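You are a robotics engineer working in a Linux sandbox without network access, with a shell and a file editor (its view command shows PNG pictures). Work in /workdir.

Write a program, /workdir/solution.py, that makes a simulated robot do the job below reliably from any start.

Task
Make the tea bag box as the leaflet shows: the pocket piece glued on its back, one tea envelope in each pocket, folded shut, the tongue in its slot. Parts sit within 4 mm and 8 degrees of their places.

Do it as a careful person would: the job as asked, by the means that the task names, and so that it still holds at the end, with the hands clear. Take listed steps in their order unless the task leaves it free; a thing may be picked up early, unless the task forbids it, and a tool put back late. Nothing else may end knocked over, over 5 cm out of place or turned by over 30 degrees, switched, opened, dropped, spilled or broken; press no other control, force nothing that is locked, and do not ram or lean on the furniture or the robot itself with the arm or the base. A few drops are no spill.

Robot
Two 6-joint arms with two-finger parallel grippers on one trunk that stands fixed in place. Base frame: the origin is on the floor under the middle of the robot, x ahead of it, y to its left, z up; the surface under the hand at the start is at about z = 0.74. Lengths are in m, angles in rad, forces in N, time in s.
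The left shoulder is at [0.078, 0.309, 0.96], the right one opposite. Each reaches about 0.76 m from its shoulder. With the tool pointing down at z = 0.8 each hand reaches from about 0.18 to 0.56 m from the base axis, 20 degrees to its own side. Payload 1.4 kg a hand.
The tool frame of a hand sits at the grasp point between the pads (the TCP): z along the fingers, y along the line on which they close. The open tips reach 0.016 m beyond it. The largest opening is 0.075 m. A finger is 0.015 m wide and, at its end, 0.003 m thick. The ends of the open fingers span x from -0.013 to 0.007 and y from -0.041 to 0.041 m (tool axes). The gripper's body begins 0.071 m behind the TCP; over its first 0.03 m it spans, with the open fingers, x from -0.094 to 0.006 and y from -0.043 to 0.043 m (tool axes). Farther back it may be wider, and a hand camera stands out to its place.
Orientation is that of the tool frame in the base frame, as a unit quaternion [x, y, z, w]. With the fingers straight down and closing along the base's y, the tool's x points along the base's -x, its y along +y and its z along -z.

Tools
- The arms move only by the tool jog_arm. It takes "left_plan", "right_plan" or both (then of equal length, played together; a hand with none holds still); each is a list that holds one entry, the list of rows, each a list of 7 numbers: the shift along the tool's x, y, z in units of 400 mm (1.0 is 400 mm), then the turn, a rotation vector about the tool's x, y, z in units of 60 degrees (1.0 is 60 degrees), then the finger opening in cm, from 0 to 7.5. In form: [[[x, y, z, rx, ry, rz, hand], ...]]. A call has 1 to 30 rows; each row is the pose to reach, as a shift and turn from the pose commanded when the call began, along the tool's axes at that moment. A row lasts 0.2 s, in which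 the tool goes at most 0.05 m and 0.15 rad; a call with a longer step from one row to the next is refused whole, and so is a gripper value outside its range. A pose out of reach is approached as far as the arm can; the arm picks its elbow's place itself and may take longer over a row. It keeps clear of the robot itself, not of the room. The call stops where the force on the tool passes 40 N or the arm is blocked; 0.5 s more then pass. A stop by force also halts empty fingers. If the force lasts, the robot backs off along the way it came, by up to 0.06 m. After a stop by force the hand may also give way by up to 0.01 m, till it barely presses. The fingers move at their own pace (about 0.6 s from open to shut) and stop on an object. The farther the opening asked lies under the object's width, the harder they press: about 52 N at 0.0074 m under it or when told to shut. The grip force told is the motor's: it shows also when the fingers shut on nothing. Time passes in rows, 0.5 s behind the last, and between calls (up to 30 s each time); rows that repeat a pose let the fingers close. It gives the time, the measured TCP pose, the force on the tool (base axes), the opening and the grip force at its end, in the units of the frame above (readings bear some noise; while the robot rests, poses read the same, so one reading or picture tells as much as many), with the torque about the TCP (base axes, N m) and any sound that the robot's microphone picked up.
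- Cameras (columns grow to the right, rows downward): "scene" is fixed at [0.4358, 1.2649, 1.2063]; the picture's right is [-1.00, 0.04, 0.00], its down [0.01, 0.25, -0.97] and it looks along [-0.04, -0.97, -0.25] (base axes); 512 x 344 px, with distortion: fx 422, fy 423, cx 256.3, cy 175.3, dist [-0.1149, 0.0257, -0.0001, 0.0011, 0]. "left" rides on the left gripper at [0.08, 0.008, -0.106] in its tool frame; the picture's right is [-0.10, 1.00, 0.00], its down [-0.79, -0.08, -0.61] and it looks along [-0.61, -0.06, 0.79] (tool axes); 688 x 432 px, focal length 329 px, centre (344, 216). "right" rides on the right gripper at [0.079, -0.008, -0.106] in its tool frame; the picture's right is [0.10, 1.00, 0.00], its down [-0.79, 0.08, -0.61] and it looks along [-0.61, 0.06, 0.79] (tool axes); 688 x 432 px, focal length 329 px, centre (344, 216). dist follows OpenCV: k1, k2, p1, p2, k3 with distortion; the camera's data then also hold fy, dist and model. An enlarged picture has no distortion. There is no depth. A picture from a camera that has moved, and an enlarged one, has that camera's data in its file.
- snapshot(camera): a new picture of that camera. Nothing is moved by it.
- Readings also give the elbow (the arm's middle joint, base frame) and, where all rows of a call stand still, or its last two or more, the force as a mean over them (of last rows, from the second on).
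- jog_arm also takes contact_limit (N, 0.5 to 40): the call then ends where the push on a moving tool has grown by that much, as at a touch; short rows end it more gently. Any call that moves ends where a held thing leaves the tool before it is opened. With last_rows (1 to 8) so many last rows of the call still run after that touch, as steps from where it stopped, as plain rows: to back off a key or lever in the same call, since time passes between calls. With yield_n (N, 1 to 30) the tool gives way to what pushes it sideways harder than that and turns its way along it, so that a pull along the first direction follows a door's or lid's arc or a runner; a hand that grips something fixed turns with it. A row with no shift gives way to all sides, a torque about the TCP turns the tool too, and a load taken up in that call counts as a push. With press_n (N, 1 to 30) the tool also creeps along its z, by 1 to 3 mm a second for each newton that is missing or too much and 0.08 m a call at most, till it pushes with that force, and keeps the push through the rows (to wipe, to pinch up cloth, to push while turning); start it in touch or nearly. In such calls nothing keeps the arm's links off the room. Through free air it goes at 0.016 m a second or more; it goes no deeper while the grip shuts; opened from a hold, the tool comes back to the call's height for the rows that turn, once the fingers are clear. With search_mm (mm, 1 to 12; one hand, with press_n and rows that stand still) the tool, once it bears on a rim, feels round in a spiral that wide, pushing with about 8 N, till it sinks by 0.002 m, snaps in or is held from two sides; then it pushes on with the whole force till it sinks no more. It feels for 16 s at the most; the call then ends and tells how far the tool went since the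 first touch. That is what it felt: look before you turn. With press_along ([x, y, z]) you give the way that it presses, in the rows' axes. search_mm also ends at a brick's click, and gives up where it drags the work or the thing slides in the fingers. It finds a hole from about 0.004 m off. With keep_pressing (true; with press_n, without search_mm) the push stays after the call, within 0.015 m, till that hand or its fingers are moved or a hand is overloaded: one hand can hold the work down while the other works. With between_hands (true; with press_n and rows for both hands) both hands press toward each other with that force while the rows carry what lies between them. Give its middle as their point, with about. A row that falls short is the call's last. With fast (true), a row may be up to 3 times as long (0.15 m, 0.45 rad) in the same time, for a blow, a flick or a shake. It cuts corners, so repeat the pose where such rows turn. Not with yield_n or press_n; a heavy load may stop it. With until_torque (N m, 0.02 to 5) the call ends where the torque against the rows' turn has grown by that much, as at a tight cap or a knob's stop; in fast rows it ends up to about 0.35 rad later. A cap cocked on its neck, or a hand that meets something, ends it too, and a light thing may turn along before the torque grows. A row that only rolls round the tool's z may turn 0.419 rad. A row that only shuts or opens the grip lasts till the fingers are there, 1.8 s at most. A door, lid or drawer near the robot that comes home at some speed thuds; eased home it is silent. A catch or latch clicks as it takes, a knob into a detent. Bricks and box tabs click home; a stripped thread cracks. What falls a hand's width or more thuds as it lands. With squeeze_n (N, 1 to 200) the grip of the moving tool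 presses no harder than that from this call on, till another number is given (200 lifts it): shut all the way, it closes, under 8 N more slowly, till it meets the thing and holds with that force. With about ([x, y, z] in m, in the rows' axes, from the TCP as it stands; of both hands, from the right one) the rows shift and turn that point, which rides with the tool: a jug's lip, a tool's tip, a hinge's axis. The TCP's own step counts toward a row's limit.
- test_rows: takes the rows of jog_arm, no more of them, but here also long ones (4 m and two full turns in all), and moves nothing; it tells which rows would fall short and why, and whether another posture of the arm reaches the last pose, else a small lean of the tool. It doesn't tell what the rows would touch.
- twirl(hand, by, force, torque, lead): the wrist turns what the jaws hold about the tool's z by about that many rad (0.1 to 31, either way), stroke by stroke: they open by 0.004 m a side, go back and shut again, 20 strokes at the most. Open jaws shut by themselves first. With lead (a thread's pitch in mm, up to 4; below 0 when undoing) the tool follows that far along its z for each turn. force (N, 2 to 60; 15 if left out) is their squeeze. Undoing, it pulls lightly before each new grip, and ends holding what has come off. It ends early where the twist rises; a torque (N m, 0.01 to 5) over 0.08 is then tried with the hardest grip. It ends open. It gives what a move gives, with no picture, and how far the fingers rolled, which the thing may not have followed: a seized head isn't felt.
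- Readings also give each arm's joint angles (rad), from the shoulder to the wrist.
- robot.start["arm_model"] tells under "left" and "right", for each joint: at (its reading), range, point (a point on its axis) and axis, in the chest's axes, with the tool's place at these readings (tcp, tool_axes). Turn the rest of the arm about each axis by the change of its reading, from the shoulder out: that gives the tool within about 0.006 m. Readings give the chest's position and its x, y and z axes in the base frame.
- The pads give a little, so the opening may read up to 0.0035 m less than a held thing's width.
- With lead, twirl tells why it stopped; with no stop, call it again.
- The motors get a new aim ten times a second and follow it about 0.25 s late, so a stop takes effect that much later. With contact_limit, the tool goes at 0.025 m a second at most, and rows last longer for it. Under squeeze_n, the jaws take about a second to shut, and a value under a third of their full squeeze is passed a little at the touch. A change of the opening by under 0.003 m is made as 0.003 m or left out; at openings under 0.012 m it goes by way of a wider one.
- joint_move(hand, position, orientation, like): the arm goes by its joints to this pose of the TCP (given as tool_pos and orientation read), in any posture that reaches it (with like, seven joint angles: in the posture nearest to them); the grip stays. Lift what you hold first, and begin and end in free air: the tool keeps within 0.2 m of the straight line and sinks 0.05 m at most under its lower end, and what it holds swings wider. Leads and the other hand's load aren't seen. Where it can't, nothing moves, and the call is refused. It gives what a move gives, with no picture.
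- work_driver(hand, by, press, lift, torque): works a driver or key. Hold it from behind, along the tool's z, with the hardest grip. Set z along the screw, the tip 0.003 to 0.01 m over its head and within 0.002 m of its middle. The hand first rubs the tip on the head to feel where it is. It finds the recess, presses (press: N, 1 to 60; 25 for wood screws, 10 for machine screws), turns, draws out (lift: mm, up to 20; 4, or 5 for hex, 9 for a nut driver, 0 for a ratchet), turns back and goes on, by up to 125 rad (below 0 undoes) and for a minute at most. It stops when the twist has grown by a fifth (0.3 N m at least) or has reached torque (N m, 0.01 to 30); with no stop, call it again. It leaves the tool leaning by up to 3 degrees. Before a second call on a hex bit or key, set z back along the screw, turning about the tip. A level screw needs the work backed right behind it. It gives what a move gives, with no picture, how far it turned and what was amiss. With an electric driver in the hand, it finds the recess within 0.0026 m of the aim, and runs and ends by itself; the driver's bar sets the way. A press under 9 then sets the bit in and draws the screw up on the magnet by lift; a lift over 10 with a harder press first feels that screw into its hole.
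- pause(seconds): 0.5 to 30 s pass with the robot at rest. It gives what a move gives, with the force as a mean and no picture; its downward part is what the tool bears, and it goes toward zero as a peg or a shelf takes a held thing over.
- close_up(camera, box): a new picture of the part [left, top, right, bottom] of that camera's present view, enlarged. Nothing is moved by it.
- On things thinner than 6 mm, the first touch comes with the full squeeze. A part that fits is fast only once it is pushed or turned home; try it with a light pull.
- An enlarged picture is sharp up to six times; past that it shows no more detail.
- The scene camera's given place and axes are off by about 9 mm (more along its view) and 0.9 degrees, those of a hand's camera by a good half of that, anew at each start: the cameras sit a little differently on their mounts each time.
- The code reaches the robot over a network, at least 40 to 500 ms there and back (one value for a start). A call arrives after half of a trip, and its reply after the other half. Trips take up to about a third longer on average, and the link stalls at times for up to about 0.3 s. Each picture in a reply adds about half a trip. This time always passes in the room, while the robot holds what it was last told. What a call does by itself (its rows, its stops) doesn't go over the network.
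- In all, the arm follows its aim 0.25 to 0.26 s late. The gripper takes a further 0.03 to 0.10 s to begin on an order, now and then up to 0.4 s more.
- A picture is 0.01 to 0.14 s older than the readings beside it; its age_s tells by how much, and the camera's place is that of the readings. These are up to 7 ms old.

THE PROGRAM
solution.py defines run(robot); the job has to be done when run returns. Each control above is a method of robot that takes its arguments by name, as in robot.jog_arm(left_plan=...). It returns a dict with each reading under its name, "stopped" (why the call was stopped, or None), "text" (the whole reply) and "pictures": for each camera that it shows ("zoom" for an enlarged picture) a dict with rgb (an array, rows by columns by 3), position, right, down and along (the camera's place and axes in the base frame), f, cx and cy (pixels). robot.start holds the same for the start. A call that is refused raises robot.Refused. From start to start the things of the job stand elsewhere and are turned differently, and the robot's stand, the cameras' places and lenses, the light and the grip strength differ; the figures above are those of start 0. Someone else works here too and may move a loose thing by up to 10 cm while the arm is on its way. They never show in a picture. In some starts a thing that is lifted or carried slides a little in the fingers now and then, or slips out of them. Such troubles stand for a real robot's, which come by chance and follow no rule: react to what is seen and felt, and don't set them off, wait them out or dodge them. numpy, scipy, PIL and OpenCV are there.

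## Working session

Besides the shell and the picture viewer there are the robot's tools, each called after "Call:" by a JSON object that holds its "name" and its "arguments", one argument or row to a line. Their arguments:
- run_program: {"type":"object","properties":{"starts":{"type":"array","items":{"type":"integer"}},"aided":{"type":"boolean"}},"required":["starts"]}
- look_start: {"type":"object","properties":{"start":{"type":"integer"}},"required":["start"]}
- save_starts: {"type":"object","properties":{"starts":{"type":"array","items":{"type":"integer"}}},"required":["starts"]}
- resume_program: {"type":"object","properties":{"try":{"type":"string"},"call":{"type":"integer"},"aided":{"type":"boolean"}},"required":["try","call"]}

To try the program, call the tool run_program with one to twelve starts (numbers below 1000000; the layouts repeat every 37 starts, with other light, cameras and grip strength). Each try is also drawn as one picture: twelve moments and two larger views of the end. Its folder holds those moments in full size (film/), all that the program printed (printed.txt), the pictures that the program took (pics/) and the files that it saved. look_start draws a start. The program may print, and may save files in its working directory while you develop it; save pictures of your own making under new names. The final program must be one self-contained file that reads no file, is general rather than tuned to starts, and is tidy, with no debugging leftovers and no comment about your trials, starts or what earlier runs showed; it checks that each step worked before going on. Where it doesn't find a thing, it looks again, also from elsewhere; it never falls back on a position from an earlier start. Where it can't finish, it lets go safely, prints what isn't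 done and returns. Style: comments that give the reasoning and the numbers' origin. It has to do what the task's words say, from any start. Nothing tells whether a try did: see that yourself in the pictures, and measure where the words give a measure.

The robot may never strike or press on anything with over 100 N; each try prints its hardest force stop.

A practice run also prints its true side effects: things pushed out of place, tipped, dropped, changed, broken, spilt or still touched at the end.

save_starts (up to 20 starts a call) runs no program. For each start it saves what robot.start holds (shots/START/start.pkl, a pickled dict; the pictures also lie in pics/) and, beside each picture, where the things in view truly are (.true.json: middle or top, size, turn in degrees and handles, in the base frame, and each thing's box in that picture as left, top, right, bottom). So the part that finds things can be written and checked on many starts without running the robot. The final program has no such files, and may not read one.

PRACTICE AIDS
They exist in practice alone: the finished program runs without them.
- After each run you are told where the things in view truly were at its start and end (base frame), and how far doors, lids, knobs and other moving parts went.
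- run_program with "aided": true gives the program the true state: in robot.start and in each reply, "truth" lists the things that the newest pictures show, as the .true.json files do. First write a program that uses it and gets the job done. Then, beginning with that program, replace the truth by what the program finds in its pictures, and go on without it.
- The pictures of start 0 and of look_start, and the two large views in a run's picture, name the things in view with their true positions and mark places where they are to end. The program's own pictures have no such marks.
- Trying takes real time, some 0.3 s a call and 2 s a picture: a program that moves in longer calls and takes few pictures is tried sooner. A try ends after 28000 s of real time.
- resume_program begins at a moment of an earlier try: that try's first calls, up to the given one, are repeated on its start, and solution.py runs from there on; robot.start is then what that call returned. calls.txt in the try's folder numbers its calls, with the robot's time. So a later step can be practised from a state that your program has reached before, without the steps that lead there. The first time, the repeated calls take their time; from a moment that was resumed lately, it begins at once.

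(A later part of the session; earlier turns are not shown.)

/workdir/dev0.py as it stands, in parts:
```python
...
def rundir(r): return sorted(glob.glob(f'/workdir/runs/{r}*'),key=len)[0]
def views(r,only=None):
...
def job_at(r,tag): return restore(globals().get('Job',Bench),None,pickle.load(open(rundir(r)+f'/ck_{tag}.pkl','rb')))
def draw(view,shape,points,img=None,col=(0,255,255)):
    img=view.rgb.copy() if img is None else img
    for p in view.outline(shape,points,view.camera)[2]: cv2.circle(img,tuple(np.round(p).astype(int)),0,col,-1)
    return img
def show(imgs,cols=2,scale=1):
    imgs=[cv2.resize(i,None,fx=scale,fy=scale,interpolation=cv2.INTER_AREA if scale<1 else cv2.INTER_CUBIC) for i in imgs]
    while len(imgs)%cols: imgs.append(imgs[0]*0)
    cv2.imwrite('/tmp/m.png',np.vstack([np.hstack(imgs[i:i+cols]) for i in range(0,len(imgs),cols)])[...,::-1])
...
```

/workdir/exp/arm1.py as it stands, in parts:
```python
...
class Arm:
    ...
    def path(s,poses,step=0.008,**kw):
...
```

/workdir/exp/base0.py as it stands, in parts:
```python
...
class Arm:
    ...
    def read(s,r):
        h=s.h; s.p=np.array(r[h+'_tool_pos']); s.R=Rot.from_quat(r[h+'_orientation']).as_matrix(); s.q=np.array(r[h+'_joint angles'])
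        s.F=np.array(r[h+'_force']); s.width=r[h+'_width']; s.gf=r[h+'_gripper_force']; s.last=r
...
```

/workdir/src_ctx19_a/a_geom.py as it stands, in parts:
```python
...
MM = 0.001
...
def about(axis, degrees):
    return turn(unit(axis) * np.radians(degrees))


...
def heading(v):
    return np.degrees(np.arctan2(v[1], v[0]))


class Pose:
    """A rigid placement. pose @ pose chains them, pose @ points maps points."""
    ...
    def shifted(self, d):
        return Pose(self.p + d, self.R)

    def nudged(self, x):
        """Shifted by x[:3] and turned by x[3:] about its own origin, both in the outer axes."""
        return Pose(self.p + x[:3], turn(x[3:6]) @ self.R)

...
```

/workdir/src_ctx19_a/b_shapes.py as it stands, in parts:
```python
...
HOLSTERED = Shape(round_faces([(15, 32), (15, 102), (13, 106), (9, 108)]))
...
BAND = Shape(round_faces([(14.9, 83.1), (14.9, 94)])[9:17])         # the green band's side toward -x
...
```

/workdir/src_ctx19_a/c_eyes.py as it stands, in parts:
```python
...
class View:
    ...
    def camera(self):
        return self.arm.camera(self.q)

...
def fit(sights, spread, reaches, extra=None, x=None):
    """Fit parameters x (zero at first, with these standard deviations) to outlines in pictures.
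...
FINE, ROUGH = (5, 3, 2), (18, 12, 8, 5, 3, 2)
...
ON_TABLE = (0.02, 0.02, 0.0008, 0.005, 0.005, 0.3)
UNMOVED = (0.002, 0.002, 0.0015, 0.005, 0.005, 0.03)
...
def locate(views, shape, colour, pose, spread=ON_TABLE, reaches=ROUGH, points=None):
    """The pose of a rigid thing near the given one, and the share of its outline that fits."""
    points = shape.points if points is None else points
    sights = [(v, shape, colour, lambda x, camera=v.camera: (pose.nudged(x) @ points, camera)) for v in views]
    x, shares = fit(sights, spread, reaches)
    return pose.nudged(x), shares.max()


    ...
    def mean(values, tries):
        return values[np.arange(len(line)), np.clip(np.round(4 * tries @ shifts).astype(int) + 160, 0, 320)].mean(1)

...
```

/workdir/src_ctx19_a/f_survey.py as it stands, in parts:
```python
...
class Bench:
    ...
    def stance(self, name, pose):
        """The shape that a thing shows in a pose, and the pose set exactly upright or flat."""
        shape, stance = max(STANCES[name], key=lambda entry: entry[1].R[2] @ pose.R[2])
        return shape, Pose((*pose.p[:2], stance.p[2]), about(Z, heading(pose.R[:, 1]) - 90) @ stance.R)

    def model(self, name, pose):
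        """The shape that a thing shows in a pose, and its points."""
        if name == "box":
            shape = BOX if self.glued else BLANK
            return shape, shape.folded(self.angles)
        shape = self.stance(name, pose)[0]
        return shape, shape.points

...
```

```bash
cd /workdir && sed -n 140,160p runs/106_start72/calls.txt | cut -c1-160; cat dev0.py; cat src/c_eyes.py
```

```text
140 234.0 s pause
141 234.2 s snapshot
142 239.2 s jog_arm
143 240.5 s jog_arm
144 242.4 s jog_arm
145 243.6 s pause
146 243.8 s snapshot
147 247.3 s jog_arm
148 248.4 s pause
149 248.6 s snapshot
150 250.1 s jog_arm
151 251.3 s pause
152 252.5 s pause
153 252.6 s snapshot
154 254.0 s pause
155 255.1 s jog_arm
156 257.0 s jog_arm
157 258.2 s pause
158 259.3 s pause
159 260.4 s jog_arm
160 262.4 s jog_arm
# offline helpers
import pickle,json,glob,sys,os
OFFLINE=1
for f in sorted(glob.glob('/workdir/src/[a-y]_*.py')): exec(compile(open(f).read(),f,'exec'),globals())
_cwd=os.getcwd(); os.chdir('/tmp'); exec(open('/workdir/devkit.py').read()); os.chdir(_cwd)
def note(*a): print(*[(' '.join(str(x).split()) if isinstance(x,np.ndarray) else round(float(x),4) if isinstance(x,(float,np.floating)) else x) for x in a])
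class Fake:
    def __init__(s,st): s.start=st
def truth(s):
    T={}
    for f in glob.glob(f'/workdir/shots/{s}/pics/*.true.json'):
        d=json.load(open(f)); d=d['things'] if isinstance(d,dict) else d
        for t in d: T[t['name']+str(np.round(t['centre'][0],2)) if 'envelope' in t['name'] else t['name']]=t
    return T
def pic(f):
    c=json.load(open(f[:-4]+'.json')); c['rgb']=cv2.imread(f)[...,::-1].copy(); return c
def rundir(r): return sorted(glob.glob(f'/workdir/runs/{r}*'),key=len)[0]
def views(r,only=None):
    "call number -> View, with the arm as it was then"
    d=rundir(r); lg=pickle.load(open(d+'/log.pkl','rb')); out={}
    files=sorted((f for f in glob.glob(d+'/pics/*.png') if f.endswith(('left.png','right.png','zoom.png')) and '/000_' not in f),key=lambda f:int(os.path.basename(f).split('_')[0]))
    poss=np.array([json.load(open(f[:-4]+'.json'))['position'] for f in files]); k=0; last=None
    for v in lg['views']:
        d=np.linalg.norm(poss-v['pos'],axis=1); d[:k]+=1e-6; k=int(np.argmin(d)); f=files[k]; k+=1
        def make(v=v,f=f,whole=None):
            a=Arm.__new__(Arm); a.chain=Chain(lg['model'],v['hand']); vars(a).update(dec(v["arm"])); w=View(a,pic(f),whole); w.truth=v['truth']; w.file=f; return w
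        if not v.get('zoom'): last=make
        if only and v['n'] not in only: continue
        out[v['n']]=make(whole=last() if v.get('zoom') else None)
    return out
def job_at(r,tag): return restore(globals().get('Job',Bench),None,pickle.load(open(rundir(r)+f'/ck_{tag}.pkl','rb')))
def draw(view,shape,points,img=None,col=(0,255,255)):
    img=view.rgb.copy() if img is None else img
    for p in view.outline(shape,points,view.camera)[2]: cv2.circle(img,tuple(np.round(p).astype(int)),0,col,-1)
    return img
def show(imgs,cols=2,scale=1):
    imgs=[cv2.resize(i,None,fx=scale,fy=scale,interpolation=cv2.INTER_AREA if scale<1 else cv2.INTER_CUBIC) for i in imgs]
    while len(imgs)%cols: imgs.append(imgs[0]*0)
    cv2.imwrite('/tmp/m.png',np.vstack([np.hstack(imgs[i:i+cols]) for i in range(0,len(imgs),cols)])[...,::-1])
def fake(s):
    "a job whose things are where they truly are at start s"
    st=pickle.load(open(f'/workdir/shots/{s}/start.pkl','rb')); T=truth(s); job=Job(Fake(st))
    def P(t,z,R=np.eye(3),d=0): return Pose((*t['centre'][:2],z),about(Z,t['yaw']+d)@R)
    job.put('box',P(T['tea bag box'],.7415,d=-90))
    g=T['glue board']; G=P(g,.74,d=90); r=T['sachet board']; K=P(r,.74,d=90)
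    job.put('piece',G@Pose(vec(-57.6+18,0,52.5),about(Z,180)@UPRIGHT)); job.put('bottle',Pose(G@vec(85,0,20)))
    for n,u in(('green',90),('purple',0),('yellow',-90)): job.put(n,K@Pose(vec(u,0,42),about(Z,180)@UPRIGHT))
    job.note_boards(); job.edge=(G.p[0]+K.p[0])/2-.205; return job


# ------------------------------------------------------------------------------------------------
# Seeing. Each thing is told from the table by a ratio of colours, which shadows and exposure leave
# alone, and is located by fitting its model's outline to the edges of that ratio.
# ------------------------------------------------------------------------------------------------
# A colour is log(R/G), log(B/G) and -log(G), less the table's. In the first two, card lies near
# (0.14, 0.23) and up to (0.6, 0.1) in its own shade, the envelopes near (-0.6, -0.1), (0, -0.6) and
# (0.1, 0.7), and white near (-0.3, 0.3). For each tint: weights that give 1 about halfway from the
# table, and bounds on the first two.
TINTS = {"card": ((3.7, 3.7, 0), (-0.03, -1), (2, 0.45)), "green": ((-3, 0, 0), (-2, -0.45), (0, 0.15)),
         "yellow": ((0, -3.3, 0), (-0.3, -2), (0.2, 0)), "purple": ((0, 2.4, 0), (-0.08, 0.47), (0.45, 2)),
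         "white": ((-2.7, 2.7, 0), (-2, 0.1), (-0.1, 1)), "pale": ((-1.2, 5.5, 0), (-2, 0.1), (0, 1)),
         "dark": ((0, 0, 1.1), (-2, -2), (2, 2))}
TINTS["face"] = TINTS["card"]       # but its edges are sought where it darkens: the card's cut edges are nearly black


class View:
    """A hand camera's picture with the joint readings and the finger opening that go with it. An enlarged
    picture takes the table's colour from the whole one."""

    def __init__(self, arm, picture, whole=None):
        self.arm, self.q, self.opening = arm, arm.q, arm.width
        self.rgb = np.asarray(picture["rgb"])
        # Pixel centres are whole numbers here; the camera's data count from the picture's corner.
        self.f, self.centre = picture["f"], np.array([picture["cx"], picture["cy"]]) - 0.5
        self.hidden, self.zoom = np.zeros(self.rgb.shape[:2], np.uint8), self.f / whole.f if whole else 1
        for part in (finger_points(1, self.opening), finger_points(-1, self.opening), HAND_BODY):
            self.hide(part, arm.mount(), 2)
        smooth = cv2.GaussianBlur(self.rgb.astype(np.float32), (0, 0), 0.7) + 8
        logs = np.log(np.dstack([smooth[..., ::2], np.ones_like(self.hidden)]) / smooth[..., 1:2])
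        # The table is what lies near (0.28, -0.34).
        wood = logs[(np.abs(logs[..., :2] - (0.32, -0.36)) < (0.12, 0.15)).all(2) & (self.hidden == 0)]
        self.wood = whole.wood if whole else np.median(wood, 0) if len(wood) > 5000 else np.float32((0.28, -0.34, -4.8))
        self.colours = logs - self.wood
        # The same differences without the logarithm: where two colours blur, these mix evenly.
        self.linear = (np.exp(self.colours) - 1) * smooth[..., 1:2]
        self.colours *= 1 + np.clip(smooth[..., 1:2] - 125, 0, 60) / 100        # bright parts are paler

    @property
    def camera(self):
        return self.arm.camera(self.q)

    def hide(self, points, camera=None, margin=0):
        """Leave out what lies behind the convex body with these corners, and a margin (px) round it."""
        camera = camera or self.camera
        points = points[(camera.inv() @ points)[:, 2] > 0.005]
        if len(points) > 2:
            corners = np.clip(self.pixels(points, camera), -20000, 20000).astype(np.int32)
            cv2.fillConvexPoly(self.hidden, cv2.convexHull(corners), 1)
            cv2.polylines(self.hidden, [cv2.convexHull(corners)], True, 1, round(2 * margin * self.zoom) + 1)

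    def pixels(self, points, camera=None):
        d = (camera or self.camera).inv() @ points
        return self.centre + self.f * d[..., :2] / np.maximum(d[..., 2:], 0.002)

    def rays(self, pixels):
        d = (np.asarray(pixels, float) - self.centre) / self.f
        return np.concatenate([d, np.ones_like(d[..., :1])], -1) @ self.camera.R.T

    def on_level(self, pixels, z):
        """Where the lines of sight through these pixels meet a height."""
        rays, eye = self.rays(pixels), self.camera.p
        return eye + rays * (z - eye[2]) / np.minimum(rays[..., 2:], -0.02)

    def tint(self, colour):
        return self.colours @ np.float32(TINTS[colour][0])

    def mask(self, colour):
        _, low, high = TINTS[colour]
        within = ((self.colours[..., :2] > low) & (self.colours[..., :2] < high)).all(2)
        within &= (self.rgb.max(2) > 25) | (colour == "dark")
        return ((self.tint(colour) > 1) & within & (self.hidden == 0)).astype(np.uint8)

    def shown(self, points, camera=None):
        """The share of these points that the picture shows, or would show from another place."""
        return np.mean(sample(self.hidden, self.pixels(points, camera), 1) == 0)

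    def silhouette(self, shape, points, camera=None, scale=1.0):
        corners = (np.clip(self.pixels(points, camera), -20000, 20000) + 0.5) * scale - 0.5
        corners = np.round(corners * 16).astype(np.int32)
        image = np.zeros([round(n * scale) for n in self.hidden.shape], np.uint8)
        for face in shape.faces:
            cv2.fillConvexPoly(image, corners[face], 1, cv2.LINE_8, 4)
        return image

    def without(self, shape, points, camera=None):
        """The same view with a thing left out, and 2 px round it."""
        view, margin = copy.copy(self), np.ones((round(4 * self.zoom) + 3,) * 2, np.uint8)
        view.hidden = self.hidden | cv2.dilate(self.silhouette(shape, points, camera), margin)
        return view

    def outline(self, shape, points, camera):
        """Samples of the model's outline, every 3 px: the edges' ends, the share of the way between
        them, the pixels and the outward normals."""
        ends = shape.edges[np.all((camera.inv() @ points)[shape.edges, 2] > 0.02, axis=1)]
        a, b = self.pixels(points, camera)[ends].transpose(1, 0, 2)
        length = np.linalg.norm(b - a, axis=1)
        counts = np.clip(np.round(length / 3), 0, 300).astype(int)
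        which = np.repeat(np.arange(len(ends)), counts)
        share = (np.arange(len(which)) - np.repeat(np.cumsum(counts) - counts, counts) + 0.5) / counts[which]
        ends, normals = ends[which], (b - a)[which, ::-1] * (1, -1) / length[which, None]
        pixels = self.pixels(along(points, ends, share), camera)
        keep = sample(self.hidden, pixels, 1) == 0
        ends, share, pixels, normals = ends[keep], share[keep], pixels[keep], normals[keep]
        # Drawn three times as large, the silhouette tells to half a pixel which edges bound it.
        drawn = self.silhouette(shape, points, camera, 3.0)
        left, right = (sample(drawn, (pixels + s * normals + 0.5) * 3 - 0.5, 1) for s in (0.5, -0.5))
        keep = np.nonzero(left != right)[0]
        keep = keep[np.unique(np.round(pixels[keep] / 2.5), axis=0, return_index=True)[1]]
        return ends[keep], share[keep], pixels[keep], normals[keep] * np.where(left[keep] > 0, -1, 1)[:, None]

    def edges(self, colour, pixels, normals, reach):
        """How far along each normal the colour falls off most steeply; nan where it doesn't."""
        steps = np.arange(-reach - 4, reach + 4.1, 0.5)
        line, rows = pixels[:, None] + steps[:, None] * normals[:, None], np.arange(len(pixels))
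        linear = self.linear @ np.float32(TINTS[colour][0]) * np.exp(self.wood[2])
        fall, even = (-2 * gaussian_filter1d(map_coordinates(image, [line[..., 1], line[..., 0]], order=1, mode="nearest"),
                                             1.6, axis=1, order=1)
                      for image in (linear if colour == "face" else np.minimum(self.tint(colour), 2.2), linear))
        fall[cv2.dilate(sample(self.hidden, line, 1), np.ones((1, 7), np.uint8)) > 0] = 0
        best = 8 + np.argmax((fall * (1 - 0.5 * (steps / (reach + 3)) ** 2))[:, 8:-8], axis=1)
        found = (fall[rows, best] > 0.15) & (fall[rows, best - 1] > 0) & (fall[rows, best + 1] > 0)
        # In the ratios a dark thing seems a pixel smaller all round; the linear colours put that right.
        best += np.argmax(even[rows[:, None], best[:, None] + np.arange(-3, 4)], axis=1) - 3
        a, b, c = (even[rows, best + k] for k in (-1, 0, 1))
        return np.where(found, steps[best] + np.clip(0.25 * (a - c) / np.minimum(a - 2 * b + c, -1e-9), -0.5, 0.5), np.nan)


def fingertips(views):
    """The pixels of the two fingers' apexes (left one first) in pictures taken with one opening. They
    are the topmost points of what is dark in nearly all of them, within 22 px of their given place."""
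    red = np.percentile([view.rgb[..., 0] for view in views], 70, axis=0).astype(np.float32)
    red, tips = cv2.GaussianBlur(cv2.resize(red, None, fx=4, fy=4, interpolation=cv2.INTER_CUBIC), (0, 0), 2), []
    for side in (-1, 1):
        guess = views[0].pixels(apex(side, views[0].opening), views[0].arm.given_mount)
        x0, y0 = np.round(4 * (guess - (34, 40))).astype(int)
        patch = red[y0:y0 + 4 * 86, x0:x0 + 4 * 68]
        dark, light = np.percentile(patch, 2), np.median(patch[:40])
        _, labels, stats, _ = cv2.connectedComponentsWithStats((patch < (dark + light) / 2).astype(np.uint8))
        rooted = [k for k in np.unique(labels[-1]) if k]
        if light < 1.5 * dark or not rooted:
            raise Trouble("the fingertips are not to be made out")
        rows, columns = np.nonzero(labels == max(rooted, key=lambda k: stats[k, cv2.CC_STAT_AREA]))
        top, middle = rows.min(), columns[rows < rows.min() + 6].mean()
        tips.append((np.array([x0 + middle, y0 + top - 0.5]) + 0.5) / 4 - 0.5)
    return np.array(tips)


def apex(side, opening):
    return APEX * (1, side, 1) + Y * side * opening / 2


def along(points, ends, share):
    return points[ends[:, 0]] * (1 - share[:, None]) + points[ends[:, 1]] * share[:, None]


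def sample(image, pixels, outside):
    """The image at the nearest pixels."""
    x, y = np.round(pixels).astype(int).T
    inside = (x >= 0) & (y >= 0) & (x < image.shape[1]) & (y < image.shape[0])
    values = np.where(inside, image[np.clip(y, 0, image.shape[0] - 1), np.clip(x, 0, image.shape[1] - 1)], outside)
    return np.ascontiguousarray(values.T.astype(image.dtype))


def fit(sights, spread, reaches, extra=None, x=None):
    """Fit parameters x (zero at first, with these standard deviations) to outlines in pictures.
    sights lists (view, shape, colour, place), where place(x) gives the shape's points and the
    camera. Edges are sought within each reach (px) in turn. extra(x) may add more residuals.
    Returns x and, for each sight, the share of its outline that has an edge within 1.5 px."""
    spread = np.asarray(spread, float)
    x = np.zeros(len(spread)) if x is None else x
    for reach in reaches:
        matches, totals = [], []
        for view, shape, colour, place in sights:
            ends, share, pixels, normals = view.outline(shape, *place(x))
            offset = view.edges(colour, pixels, normals, reach) if len(ends) else np.zeros(0)
            ok = np.isfinite(offset)
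            matches.append((ends[ok], share[ok], pixels[ok] + normals[ok] * offset[ok, None], normals[ok]))
            totals.append(len(ends))

        def misses(x):
            result = []
            for (view, _, _, place), (ends, share, found, normals) in zip(sights, matches):
                points, camera = place(x)
                result.append(np.sum((view.pixels(along(points, ends, share), camera) - found) * normals, 1))
            return result

        def residuals(x):
            return np.concatenate(misses(x) + [x / spread] + ([extra(x)] if extra else []))

        count, r = sum(len(m[0]) for m in matches), residuals(x)
        slopes = np.array([(residuals(x + step) - r) * 100 for step in np.diag(spread / 100)]).T
        # Least squares on the linear model, reweighted so that stray edges lose their say.
        change, weights = np.zeros(len(x)), np.ones(len(r))
        for scale in np.geomspace(reach, max(0.5, reach / 8), 6):
            weights[:count] = 1 / np.sqrt(1 + ((r + slopes @ change)[:count] / scale) ** 2) / max(1, reach / 4)
            change = np.linalg.lstsq(slopes * weights[:, None], -r * weights, rcond=None)[0]
        x = x + change * spread
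    return x, np.array([np.sum(np.abs(m) < 1.5) / max(total, 25) for m, total in zip(misses(x), totals)])


FINE, ROUGH = (5, 3, 2), (18, 12, 8, 5, 3, 2)
# What is left open for a thing on the table: the arm's own error in height and tilt is small.
ON_TABLE = (0.02, 0.02, 0.0008, 0.005, 0.005, 0.3)
UNMOVED = (0.002, 0.002, 0.0015, 0.005, 0.005, 0.03)
ROUGHLY_ON_TABLE = (0.03, 0.03, 0.004, 0.02, 0.02, 0.3)


def locate(views, shape, colour, pose, spread=ON_TABLE, reaches=ROUGH, points=None):
    """The pose of a rigid thing near the given one, and the share of its outline that fits."""
    points = shape.points if points is None else points
    sights = [(v, shape, colour, lambda x, camera=v.camera: (pose.nudged(x) @ points, camera)) for v in views]
    x, shares = fit(sights, spread, reaches)
    return pose.nudged(x), shares.max()


def locate_box(views, pose, angles, spread, slack, reaches=ROUGH):
    """The same for the box, with the angles of its creases, which may be off by about slack (degrees).
    The share is that of the last view."""
    sights = [(v, BOX, "card", lambda x, camera=v.camera: (pose.nudged(x) @ BOX.folded(angles + x[6:]), camera)) for v in views]
    x, shares = fit(sights, np.r_[spread, slack * np.ones(5)], reaches)
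    return pose.nudged(x), angles + x[6:], shares[-1]


def locate_held(view, marks, held):
    """The same for a thing in the view's own hand, in the tool's frame; marks lists (shape, its points,
    colour). Between the pads it can slide along x and z and turn about y: such changes are tried."""
    camera, best = view.arm.mount(), (0.0, held)
    for dx, dz, dr in [(0, 0, 0), (0, 0.012, 0), (0.012, 0, 0), (-0.012, 0, 0), (0, 0, 0.3), (0, 0, -0.3), (0, 0, 0.6), (0, 0, -0.6)]:
        start = Pose(TIP + (dx, 0, dz), turn(Y * dr)) @ Pose(-TIP) @ held
        sights = [(view, shape, colour, lambda x, points=points: (Pose().nudged(x) @ start @ points, camera))
                  for shape, points, colour in marks]
        x, shares = fit(sights, (0.005, 0.001, 0.005, 0.01, 0.1, 0.01), ROUGH)
        pose, score = Pose().nudged(x) @ start, shares.mean()
        if marks[0][0] is ENVELOPE:         # its label's edge can pass for its own: its colour must not run on
            drawn = cv2.dilate(view.silhouette(ENVELOPE, pose @ ENVELOPE.points, camera), np.ones((5, 5), np.uint8)) > 0
            labels = cv2.connectedComponents(view.mask(marks[0][2]))[1]
            blob = np.isin(labels, labels[drawn]) & (labels > 0)
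            score -= 2 * np.sum(blob & ~drawn) / max(blob.sum(), 1)
        best = max(best, (score - 0.05 * (best[0] > 0), pose), key=lambda entry: entry[0])
        if best[0] > 0.75:
            break
    return best[1], best[0]


def visible_edges(view, shape, points):
    """Samples of the shape's edges, every 4 px, that none of its own faces hide: the edges' ends and the share of the way."""
    counts = 1 + (np.linalg.norm(np.diff(view.pixels(points)[shape.edges], axis=1)[:, 0], axis=1) / 4).astype(int)
    ends, share = np.repeat(shape.edges, counts, 0), np.concatenate([(np.arange(n) + 0.5) / n for n in counts])
    eye, pixels = view.camera.p, view.pixels(along(points, ends, share))
    rays, seen = along(points, ends, share) - eye, sample(view.hidden, pixels, 1) == 0
    for corners in (points[face] - eye for face in shape.faces):
        normal = np.cross(corners[1] - corners[0], corners[2] - corners[0])
        through = np.abs(np.sign(rays @ np.cross(corners, np.roll(corners, -1, 0)).T).sum(1)) == len(corners)
        seen &= ~through | (corners[0] @ normal / (rays @ normal) > 0.9985)      # 0.5 mm at a camera's distance
    keep = np.nonzero(seen)[0][np.unique(np.round(pixels[seen] / 2), axis=0, return_index=True)[1]]
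    return ends[keep], share[keep]


def match_piece(view, bare, place, ranges):
    """Before the blank, the piece shows only by the sharp steps in brightness at its edges; shadows are softer.
    Finds the x within +-ranges at which place(x), the piece's points, has the most such steps along its edges,
    and their mean sharpness (0 to 1). The pleats' long edges are easily taken for each other, so they count
    for less, and edges against the table, in the view bare that leaves out the blank, for much more."""
    points = place(0 * ranges)
    ends, share = visible_edges(view, PIECE, points)
    pixels, tangents = view.pixels(along(points, ends, share)), np.diff(view.pixels(points)[ends], axis=1)[:, 0]
    tangents /= np.linalg.norm(tangents, axis=1, keepdims=True)
    normals = tangents[:, ::-1] * (1, -1)
    line = pixels[:, None] + np.arange(-160, 161)[:, None] / 4 * normals[:, None]       # 40 px each way, in quarters

    def slope(image, blur):
        rows = [map_coordinates(image, (line + t * tangents[:, None]).T[::-1], order=1, mode="nearest").T for t in (-1.5, 0, 1.5)]
        return 4 * np.abs(gaussian_filter1d(np.mean(rows, 0), 4 * blur, axis=1, order=1))

    brightness = np.log(view.rgb.sum(2) + 24.0)
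    sharp = np.maximum(slope(brightness, 1) - slope(brightness, 3), 0) * (sample(view.hidden, line, 1) == 0)
    sharp /= sharp + 0.02
    outer = slope(np.clip(view.tint("card"), 0.5, 1.5), 1.5) * (sample(bare.hidden, line, 1) == 0)
    worth = sharp * (1 + 32 * outer) * np.where(np.ptp(PIECE.points[ends, 0], axis=1) > 0.05, 0.4, 1)[:, None]
    shifts = np.array([np.sum((view.pixels(along(place(x), ends, share)) - pixels) * normals, 1) for x in np.diag(ranges)])

    def mean(values, tries):
        return values[np.arange(len(line)), np.clip(np.round(4 * tries @ shifts).astype(int) + 160, 0, 320)].mean(1)

    best, rng = np.zeros((1, len(ranges))), np.random.default_rng(0)
    for width, count in ((1, 12000), (0.3, 3000), (0.1, 2000), (0.03, 1000)):
        tries = np.r_[best, rng.choice(best, count) + rng.uniform(-width, width, (count, len(ranges)))]
        best = tries[np.argsort(-mean(worth, tries))[:count // 100]]
    return best[0] * ranges, mean(sharp, best[:1])[0]


def unmoved(before, view, region):
    """Whether the fine shading inside a region matches best at the same height in both pictures."""
    logs = [np.log(v.rgb[..., 0].astype(np.float32) + 8) for v in (before, view)]
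    a, b = (np.tanh(10 * (cv2.GaussianBlur(g, (0, 0), 1) - cv2.GaussianBlur(g, (0, 0), 3))) for g in logs)
    region = cv2.erode(region & (1 - view.hidden), np.ones((7, 7), np.uint8)) > 0
    match = [np.corrcoef(a[region], np.roll(b, k, 0)[region])[0, 1] for k in range(-8, 9)]
    note("  unmoved", np.argmax(match) - 8, max(match))  # DEV
    return abs(np.argmax(match) - 8) <= 1 and max(match) > 0.5


def search(view, shape, points, mask, stances, turns, allowed):
    """Candidates [(overlap, pose)], best first, for a thing that may be at any allowed place, in one
    of the stances (poses at the right height) and turned in any way. Each blob of the mask is
    compared with the model's silhouette, in a picture of a quarter the size."""
    camera, scale = view.camera, 0.25
    mask, hidden = (cv2.resize(m.astype(np.float32), None, fx=scale, fy=scale, interpolation=cv2.INTER_AREA) > 0.3
                    for m in (mask, view.hidden))
    count, labels = cv2.connectedComponents(cv2.morphologyEx(mask.astype(np.uint8), cv2.MORPH_CLOSE, np.ones((3, 3), np.uint8)))
    middle, found = (points.min(0) + points.max(0)) / 2, []

    def centre_of(region, z):
        rows, columns = np.nonzero(region)
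        return view.on_level((np.array([columns.mean(), rows.mean()]) + 0.5) / scale - 0.5, z)

    for k in range(1, count):
        blob = np.zeros(mask.shape, np.uint8)       # filled, since labels and glue make holes in it
        cv2.fillConvexPoly(blob, cv2.convexHull(cv2.findNonZero((labels == k).astype(np.uint8))), 1)
        blob = (blob > 0) & ~hidden
        for stance in stances if blob.sum() > 15 else []:
            z = (stance @ middle)[2]
            target = centre_of(blob, z)
            for angle in turns if allowed(target) else []:
                pose = Pose(R=about(Z, angle)) @ stance
                pose = pose.shifted(target - pose @ middle)
                for last in [False] * 4 + [True]:
                    drawn = (view.silhouette(shape, pose @ points, camera, scale) > 0) & ~hidden
                    if not drawn.any():
                        break
                    if last:
                        found.append((np.sum(drawn & (mask | blob)) / np.sum(drawn | blob), pose))
                    else:
                        pose = pose.shifted(target - centre_of(drawn, z))
    return sorted(found, key=lambda entry: -entry[0])
```

```bash
cd /workdir && cat > t120.py <<'E'
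exec(open('dev0.py').read())
V=views('106_start72',[149,153,171,175])
job=job_at('106_start72','s2')
imgs=[]
for n,v in V.items():
    t=[x for x in v.truth if 'glue' in x['name']] if v.truth else []
    print(n,v.file,[(x['name'],np.round(x['centre'],4)) for x in t])
    b=job.where['bottle']
    shape,pts=job.model('bottle',b)
    pose,share=locate([v],shape,'pale',job.stance('bottle',b)[1],points=pts)
    print(share,pose)
    imgs.append(draw(v,shape,pose@pts))
show(imgs[:2],2,1.3)
E
python3 t120.py; grep -n -E "HOLSTERED|BOTTLE|NOZZLE|BAND|HOLE" src/b_shapes.py
```

```text
149 /workdir/runs/106_start72/pics/178_left.png [('craft glue', array([0.41, 0.22, 0.81])), ('glue board', array([0.32, 0.23, 0.77]))]
0.7682926829268293 ([396.  229.1 760.7] mm, [ 0.1  0.2 -4.3] deg)
153 /workdir/runs/106_start72/pics/182_left.png [('craft glue', array([0.41, 0.22, 0.81])), ('glue board', array([0.32, 0.23, 0.77]))]
0.4434782608695652 ([391.9 229.7 760. ] mm, [ 0.1  0.  -2.6] deg)
171 /workdir/runs/106_start72/pics/202_left.png [('craft glue', array([0.41, 0.22, 0.81])), ('glue board', array([0.32, 0.23, 0.77]))]
0.7023809523809523 ([396.  229.7 760.6] mm, [0.  0.2 4.7] deg)
175 /workdir/runs/106_start72/pics/206_left.png [('craft glue', array([0.41, 0.22, 0.81])), ('glue board', array([0.32, 0.23, 0.77]))]
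0.49166666666666664 ([391.7 230.1 759.9] mm, [ 0.1  0.  -6. ] deg)
104:HOLSTERED = Shape(round_faces([(15, 32), (15, 102), (13, 106), (9, 108)]))
105:BOTTLE = Shape(round_faces([(13, 30.5), (14.9, 32.5), (14.9, 102), (13, 106), (9, 108)]))
106:NOZZLE = Shape(round_faces([(0.8, 0), (3, 21.8), (8, 21.9), (8, 25)]))
107:BAND = Shape(round_faces([(14.9, 83.1), (14.9, 94)])[9:17])         # the green band's side toward -x
108:HOLE = Shape(round_faces([(9.3, 29.9), (9.3, 30)]))                 # the holder's, in the same frame
```

View /tmp/m.png

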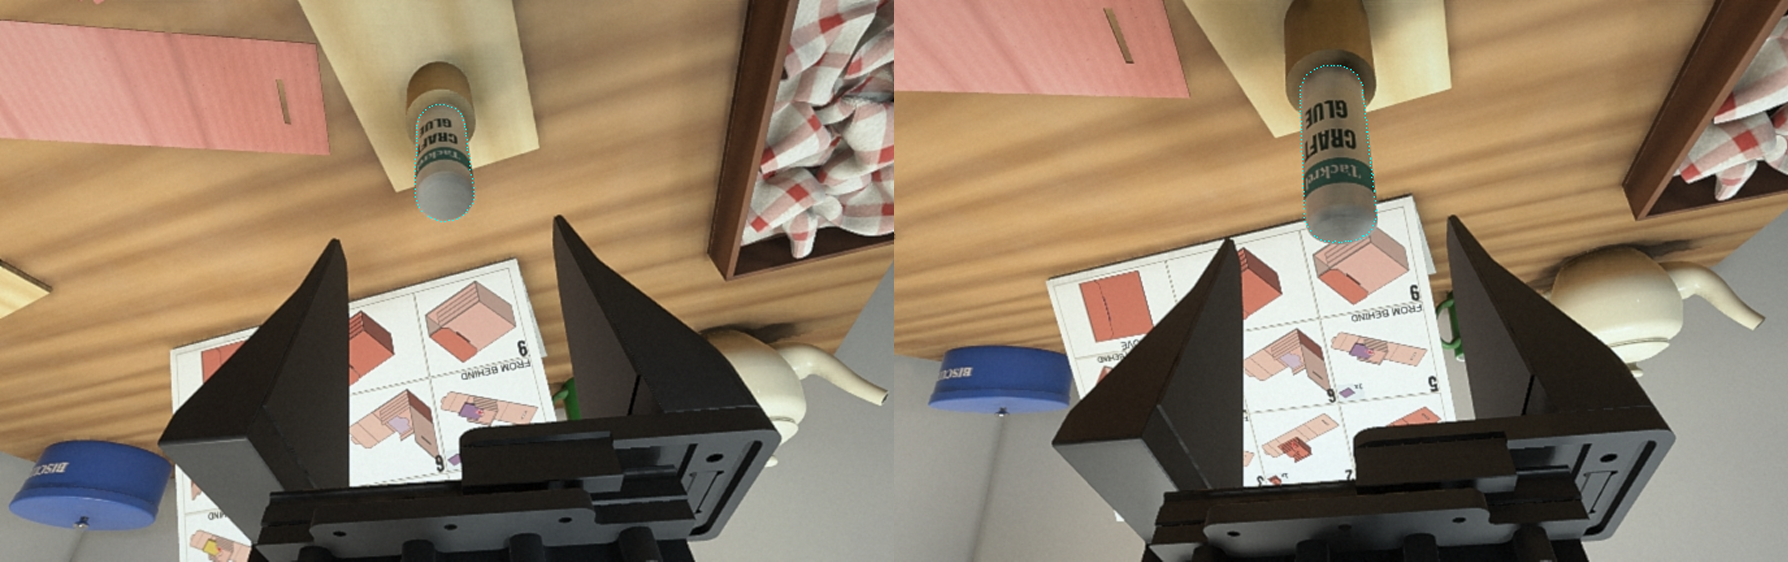

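```bash
cd /workdir && grep -h "sight bottle" runs/10[26]_*/out.txt runs/09[679]_*/out.txt | awk '{print $5}' | sort -n | awk '{a[NR]=$1} END {for(i=1;i<=30;i++) printf "%s ",a[i]; print "\nN",NR, a[int(NR/4)], a[int(NR/2)]}'
cat > t121.py <<'E'
exec(open('dev0.py').read())
import re
rng=np.random.default_rng(0)
def band(pose,cam):
    return Pose(pose.p,about(Z,heading(pose.p-cam.p)))
for r in ['106_start72','106_start35','106_start74','106_start75','106_start76','106_start78','106_start80']:
    rows=[(int(m[1]),float(m[2]),[float(x) for x in m[3].split()]) for m in (re.match(r'#(\d+) t\d+\s+sight bottle ([\d.]+) \(\[([^\]]*)\]',l) for l in open(rundir(r)+'/out.txt')) if m][:6]
    V=views(r,[n for n,_,_ in rows])
    for n,s,p in rows:
        if n not in V: continue
        v=V[n]; b=Pose((p[0]/1000,p[1]/1000,.76))
        def both(b):
            b=band(b,v.camera)
            x,sh=fit([(v,shape,c,lambda x,shape=shape:(b.nudged(x)@shape.points,v.camera)) for shape,c in ((HOLSTERED,'pale'),(BAND,'green'))],ON_TABLE[:5]+(0.001,),ROUGH)
            return b.nudged(x),sh
        pose,sh=both(b)
        false=[];f2=[]
        for k in range(8):
            a=rng.uniform(0,360); d=rng.uniform(.045,.1); bb=b.shifted(about(Z,a)@X*d)
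            q,s2=locate([v],HOLSTERED,'pale',bb)
            if np.linalg.norm(q.p-bb.p)<.008: false.append(s2)
            q,s3=both(bb)
            if np.linalg.norm(q.p-bb.p)<.008: f2.append(s3.mean())
        print(r,n,s,np.round(sh,2),np.round((pose.p-b.p)/MM,1),'false',np.round(max(false+[0]),2),np.round(max(f2+[0]),2))
E
python3 t121.py
```

```text
0.3308 0.3617 0.4255 0.44 0.4634 0.4651 0.4737 0.475 0.4878 0.488 0.4918 0.5 0.5 0.5177 0.5188 0.5271 0.529 0.5316 0.5357 0.5366 0.5375 0.5401 0.542 0.5443 0.5465 0.5471 0.552 0.5556 0.5732 0.5746 
N 251 0.6667 0.747
106_start72 105 0.7882 [0.65 0.44] [-0.1 -0.2  0.7] false 0.0 0.0
106_start72 149 0.7901 [0.75 0.47] [ 0.4 -0.2  0.7] false 0.11 0.12
106_start72 153 0.4634 [0.43 0.92] [-0.1 -0.   0. ] false 0.27 0.13
106_start72 171 0.7073 [0.66 0.51] [-0.   0.   0.6] false 0.29 0.16
106_start72 175 0.4737 [0.44 0.92] [-0.1  0.   0.1] false 0.21 0.19
106_start72 192 0.8025 [0.77 0.47] [ 0.4 -0.1  0.7] false 0.25 0.27
106_start35 109 0.5783 [0.56 0.39] [-0.8  0.3  0.5] false 0.0 0.0
106_start35 154 0.5783 [0.41 0.45] [-1.2  0.1  0.6] false 0.19 0.05
106_start35 157 0.4918 [0.52 0.9 ] [-0.8  0.2 -0.5] false 0.02 0.13
106_start35 173 0.5357 [0.51 0.33] [-1.   0.6  0.7] false 0.15 0.07
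106_start35 177 0.4878 [0.45 0.9 ] [-0.1 -0.1 -0.2] false 0.21 0.12
106_start35 196 0.6 [0.49 0.34] [-1.1  0.2  0.7] false 0.0 0.0
106_start74 332 0.8916 [0.85 0.61] [0.5 0.  1. ] false 0.04 0.05
106_start74 378 0.6951 [0.76 0.54] [-0.4  0.2  0.8] false 0.0 0.0
106_start74 381 0.8605 [0.72 0.88] [ 1.2 -0.   1.1] false 0.16 0.12
106_start74 389 0.8102 [0.57 0.89] [1.  0.1 1.6] false 0.27 0.12
106_start74 491 0.8438 [0.68 0.86] [1.6 0.  1. ] false 0.1 0.04
106_start75 114 0.6951 [0.68 0.53] [0.1 0.  1. ] false 0.08 0.05
106_start75 149 0.7683 [0.78 0.42] [ 0.7 -0.   1.1] false 0.16 0.11
106_start75 152 0.8661 [0.82 0.89] [0.7 0.  1.6] false 0.22 0.03
106_start75 161 0.7786 [0.78 0.91] [0.5 0.1 1.9] false 0.07 0.1
106_start75 170 0.7823 [0.81 0.9 ] [ 0.4 -0.   1.7] false 0.18 0.14
106_start75 269 0.8516 [0.83 0.87] [ 0.9 -0.   1.4] false 0.23 0.12
106_start76 101 0.675 [0.64 0.57] [ 0.3 -0.1  0.6] false 0.12 0.1
106_start76 151 0.75 [0.7  0.66] [0.1 0.  0.7] false 0.16 0.08
106_start76 154 0.7913 [0.77 0.78] [ 0.3 -0.   1.4] false 0.09 0.05
106_start76 158 0.6772 [0.6  0.77] [ 0.7 -0.1  1.2] false 0.16 0.15
106_start76 271 0.7638 [0.69 0.92] [ 0.8 -0.   1.3] false 0.19 0.09
106_start78 107 0.5882 [0.44 0.47] [-0.6  0.3  0.5] false 0.0 0.01
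106_start78 168 0.5 [0.29 0.62] [-2.3  0.2  0.6] false 0.0 0.0
106_start78 172 0.669 [0.46 0.88] [ 1.1 -0.1  1.1] false 0.28 0.12
106_start78 180 0.64 [0.51 0.89] [0.7 0.1 1.5] false 0.05 0.03
106_start78 276 0.6667 [0.44 0.91] [ 1.4 -0.1  1.3] false 0.0 0.0
106_start80 119 0.8804 [0.7  0.72] [0.6 0.  0.2] false 0.27 0.15
106_start80 171 0.8222 [0.63 0.75] [1.4 0.1 0.5] false 0.26 0.13
106_start80 174 0.8908 [0.77 0.9 ] [ 0.9 -0.   0.8] false 0.04 0.0
106_start80 183 0.6204 [0.46 0.92] [1.8 0.  0.6] false 0.1 0.12
106_start80 192 0.7068 [0.55 0.9 ] [ 1.5 -0.1  0.8] false 0.24 0.13
106_start80 294 0.864 [0.7  0.86] [1.8 0.1 0.9] false 0.26 0.22
```

```bash
cd /workdir && cat > t122.py <<'E'
exec(open('dev0.py').read())
import re
rng=np.random.default_rng(0)
for d in sorted(glob.glob('runs/10[26]_*')+glob.glob('runs/09[679]_*')):
    r=os.path.basename(d)
    if not os.path.exists(d+'/out.txt'): continue
    rows=[(int(m[1]),float(m[2]),[float(x) for x in m[3].split()]) for m in (re.match(r'#(\d+) t\d+\s+sight bottle ([\d.]+) \(\[([^\]]*)\]',l) for l in open(d+'/out.txt')) if m and float(m[2])<0.56]
    if not rows: continue
    try: V=views(r,[n for n,_,_ in rows])
    except Exception as e: print(r,e); continue
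    for n,s,p in rows:
        if n not in V: continue
        v=V[n]; b=Pose(np.array(p)/1000)
        def band(b): return locate([v],BAND,'green',Pose(b.p,about(Z,heading(b.p-v.camera.p))),UNMOVED,FINE)[1]
        false=[]
        for k in range(10):
            a=rng.uniform(0,360); dd=rng.uniform(.045,.1); bb=b.shifted(about(Z,a)@X*dd)
            q,s2=locate([v],HOLSTERED,'pale',bb)
            if np.linalg.norm(q.p-b.p)>.01: false.append(s2+band(q)/3)
        print(r,n,s,round(band(b),2),round(s+band(b)/3,2),'false',np.round(max(false+[0]),2),v.file[-14:])
E
python3 t122.py
```

```text
096_start1 117 0.5366 0.61 0.74 false 0.26 s/147_left.png
096_start10 242 0.3617 0.29 0.46 false 0.29 s/280_left.png
096_start10 311 0.4651 0.29 0.56 false 0.32 s/353_left.png
096_start13 149 0.4255 0.28 0.52 false 0.3 s/176_left.png
097_start14 162 0.542 0.8 0.81 false 0.29 s/192_left.png
097_start14 170 0.5471 0.82 0.82 false 0.31 s/200_left.png
097_start14 179 0.5177 0.78 0.78 false 0.34 s/210_left.png
097_start14 187 0.529 0.84 0.81 false 0.26 s/218_left.png
097_start14 297 0.5271 0.82 0.8 false 0.2 s/335_left.png
097_start17 105 0.5316 0.54 0.71 false 0.22 s/130_left.png
097_start17 145 0.5375 0.58 0.73 false 0.22 s/175_left.png
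097_start17 523 0.5465 0.51 0.72 false 0.17 s/572_left.png
099_start14 164 0.5188 0.84 0.8 false 0.27 s/192_left.png
099_start14 172 0.5401 0.8 0.81 false 0.22 s/201_left.png
099_start7 110 0.5556 0.6 0.75 false 0.22 s/133_left.png
102_start46 109 0.5443 0.56 0.73 false 0.16 s/131_left.png
106_start35 157 0.4918 0.9 0.79 false 0.23 s/189_left.png
106_start35 173 0.5357 0.43 0.68 false 0.17 s/206_left.png
106_start35 177 0.4878 0.9 0.79 false 0.29 s/211_left.png
106_start35 200 0.552 0.92 0.86 false 0.42 s/236_left.png
106_start35 207 0.5 0.81 0.77 false 0.19 s/243_left.png
106_start35 312 0.3308 0.31 0.44 false 0.23 s/354_left.png
106_start72 153 0.4634 0.92 0.77 false 0.22 s/182_left.png
106_start72 175 0.4737 0.9 0.77 false 0.29 s/206_left.png
106_start72 196 0.488 0.92 0.8 false 0.28 s/229_left.png
106_start72 218 0.475 0.92 0.78 false 0.3 s/252_left.png
106_start72 239 0.44 0.94 0.75 false 0.38 s/275_left.png
106_start78 168 0.5 0.64 0.71 false 0.14 s/198_left.png
```

```bash
cd /workdir && grep -n -v -E "  view |  spot |ease " runs/106_start79/out.txt | cut -c1-250 | sed -n 1,200p | grep -n -E "piece|TROUBLE|lay|!!" | tail -40
```

```text
6:48:#141 t215 DONE find the things box=[425.  23. 741.]/-64.0/0 piece=[398. 274. 792.]/-96.0/90 envelope=[ 514. -204.  782.]/-80.0/90 envelope=[ 337. -236.  782.]/-80.0/90 envelope=[ 426. -220.  782.]/-80.0/90 glue=[540. 259. 814.]/-96.0/0
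8:51:#146 t222   sight piece 0.8651 ([414.5 277.  791.4] mm, [-124.4    6.2  124.4] deg) [-2.16 -0.76 2.76]
9:52:#156 t230   sight piece 0.9404 ([416.4 277.3 789.7] mm, [-124.2    6.3  124.9] deg) [ 1.88 0.23 -1.74]
10:53:#162 t237   shut on piece 0.0678 7.5 [-0.6 0.7 1.1]
11:55:#163 t238   lay ([304.7 163.7 740. ] mm, [ 0.   0.  71.1] deg) 5
12:56:#166 t247   held piece 0.982 ([-20.2  -0.3  22.4] mm, [-163.1   -0.3  -75.7] deg) [ 0.78 -0.29 0.33] [ 0.25 -5.13 0.32]
13:57:#172 t255   sight piece 1.0 ([303.1 162.  739.8] mm, [-0.   0.1 71.1] deg) [-1.56 -1.69 -0.17]
14:58:#172 t255 DONE lay the pocket piece ready box=[425.  23. 741.]/-64.0/0 piece=[305. 160. 758.]/161.0/0 envelope=[ 514. -204.  782.]/-80.0/90 envelope=[ 337. -236.  782.]/-80.0/90 envelope=[ 426. -220.  782.]/-80.0/90 glue=[540. 259. 814.]/-96.0/0
50:97:#293 t376 DONE spread the glue box=[425.  23. 741.]/-64.0/0 piece=[305. 160. 758.]/161.0/0 envelope=[ 514. -204.  782.]/-80.0/90 envelope=[ 337. -236.  782.]/-80.0/90 envelope=[ 426. -220.  782.]/-80.0/90 glue=[540. 259. 814.]/-96.0/0
52:100:#296 t381   sight piece 0.9394 ([305.  162.7 739.7] mm, [-0.1  0.1 71.1] deg) [ 1.86 0.67 -0.16]
53:101:#301 t385   sight piece 0.9148 ([304.7 162.4 739.2] mm, [-0.2  0.1 71. ] deg) [-0.3 -0.28 -0.52]
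54:102:#306 t390    !! ['heard: crack', 'stopped in row 2 (left hand): the held thing left the tool; the commanded pose is now the measured one']
55:103:#306 t390   shut on piece 0.0658 0.1 [ 1.2 0.4 -0.4]
56:104:#306 t390 TROUBLE set the pocket piece on the back the fingers have missed the piece box=[425.  23. 741.]/-64.0/0 piece=[304. 160. 758.]/161.0/0 envelope=[ 514. -204.  782.]/-80.0/90 envelope=[ 337. -236.  782.]/-80.0/90 envelope=[ 426. -220.  78
57:108:#325 t418   sight piece 0.7056 ([301.3 155.2 724.4] mm, [-0.1  0.  71. ] deg) [ -4.28 -6.26 -18.11]
58:110:#328 t420   sight piece 0.6296 ([300.3 162.5 739.8] mm, [ 0.1  0.1 70.9] deg) [-1.08 7.27 15.33]
59:112:#332 t425   sight piece 0.7005 ([302.5 155.9 724.8] mm, [-0.1  0.1 71.1] deg) [ 2.25 -6.54 -14.92]
60:114:#336 t428   sight piece 0.614 ([300.6 162.7 739.8] mm, [ 0.1  0.1 70.8] deg) [-1.92 6.76 14.98]
61:115:#336 t428 TROUBLE set the pocket piece on the back the piece does not keep its place box=[425.  23. 741.]/-64.0/0 piece=[304. 160. 758.]/161.0/0 envelope=[ 514. -204.  782.]/-80.0/90 envelope=[ 337. -236.  782.]/-80.0/90 envelope=[ 426. -220.  78
62:128:#379 t492 TROUBLE set the pocket piece on the back no room to take the piece box=[425.  23. 741.]/-64.0/0 piece=[304. 160. 758.]/161.0/0 envelope=[ 514. -204.  782.]/-80.0/90 envelope=[ 337. -236.  782.]/-80.0/90 envelope=[ 426. -220.  782.]/-80.
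63:139:#415 t542 TROUBLE set the pocket piece on the back no room to fetch the blank box=[425.  23. 741.]/-64.0/0 piece=[304. 160. 758.]/161.0/0 envelope=[ 514. -204.  782.]/-80.0/90 envelope=[ 337. -236.  782.]/-80.0/90 envelope=[ 426. -220.  782.]/-80
102:184:#584 t705   sight piece 0.7049 ([301.3 155.6 724.5] mm, [-0.1  0.1 71. ] deg) [ -4.39 -6.5 -17.67]
103:186:#587 t707   sight piece 0.6267 ([300.5 162.7 739.7] mm, [ 0.1  0.1 70.8] deg) [-0.79 7.07 15.22]
104:188:#590 t710   sight piece 0.7027 ([302.4 156.3 724.8] mm, [-0.1  0.1 71. ] deg) [ 1.88 -6.38 -14.9 ]
105:190:#593 t712   sight piece 0.6221 ([300.6 162.6 739.8] mm, [ 0.   0.1 71. ] deg) [-1.79 6.34 14.98]
106:191:#593 t712 TROUBLE set the pocket piece on the back the piece does not keep its place box=[425.  23. 741.]/-64.0/0 piece=[304. 160. 758.]/161.0/0 envelope=[ 514. -204.  782.]/-80.0/90 envelope=[ 337. -236.  782.]/-80.0/90 envelope=[ 426. -220.  78
```

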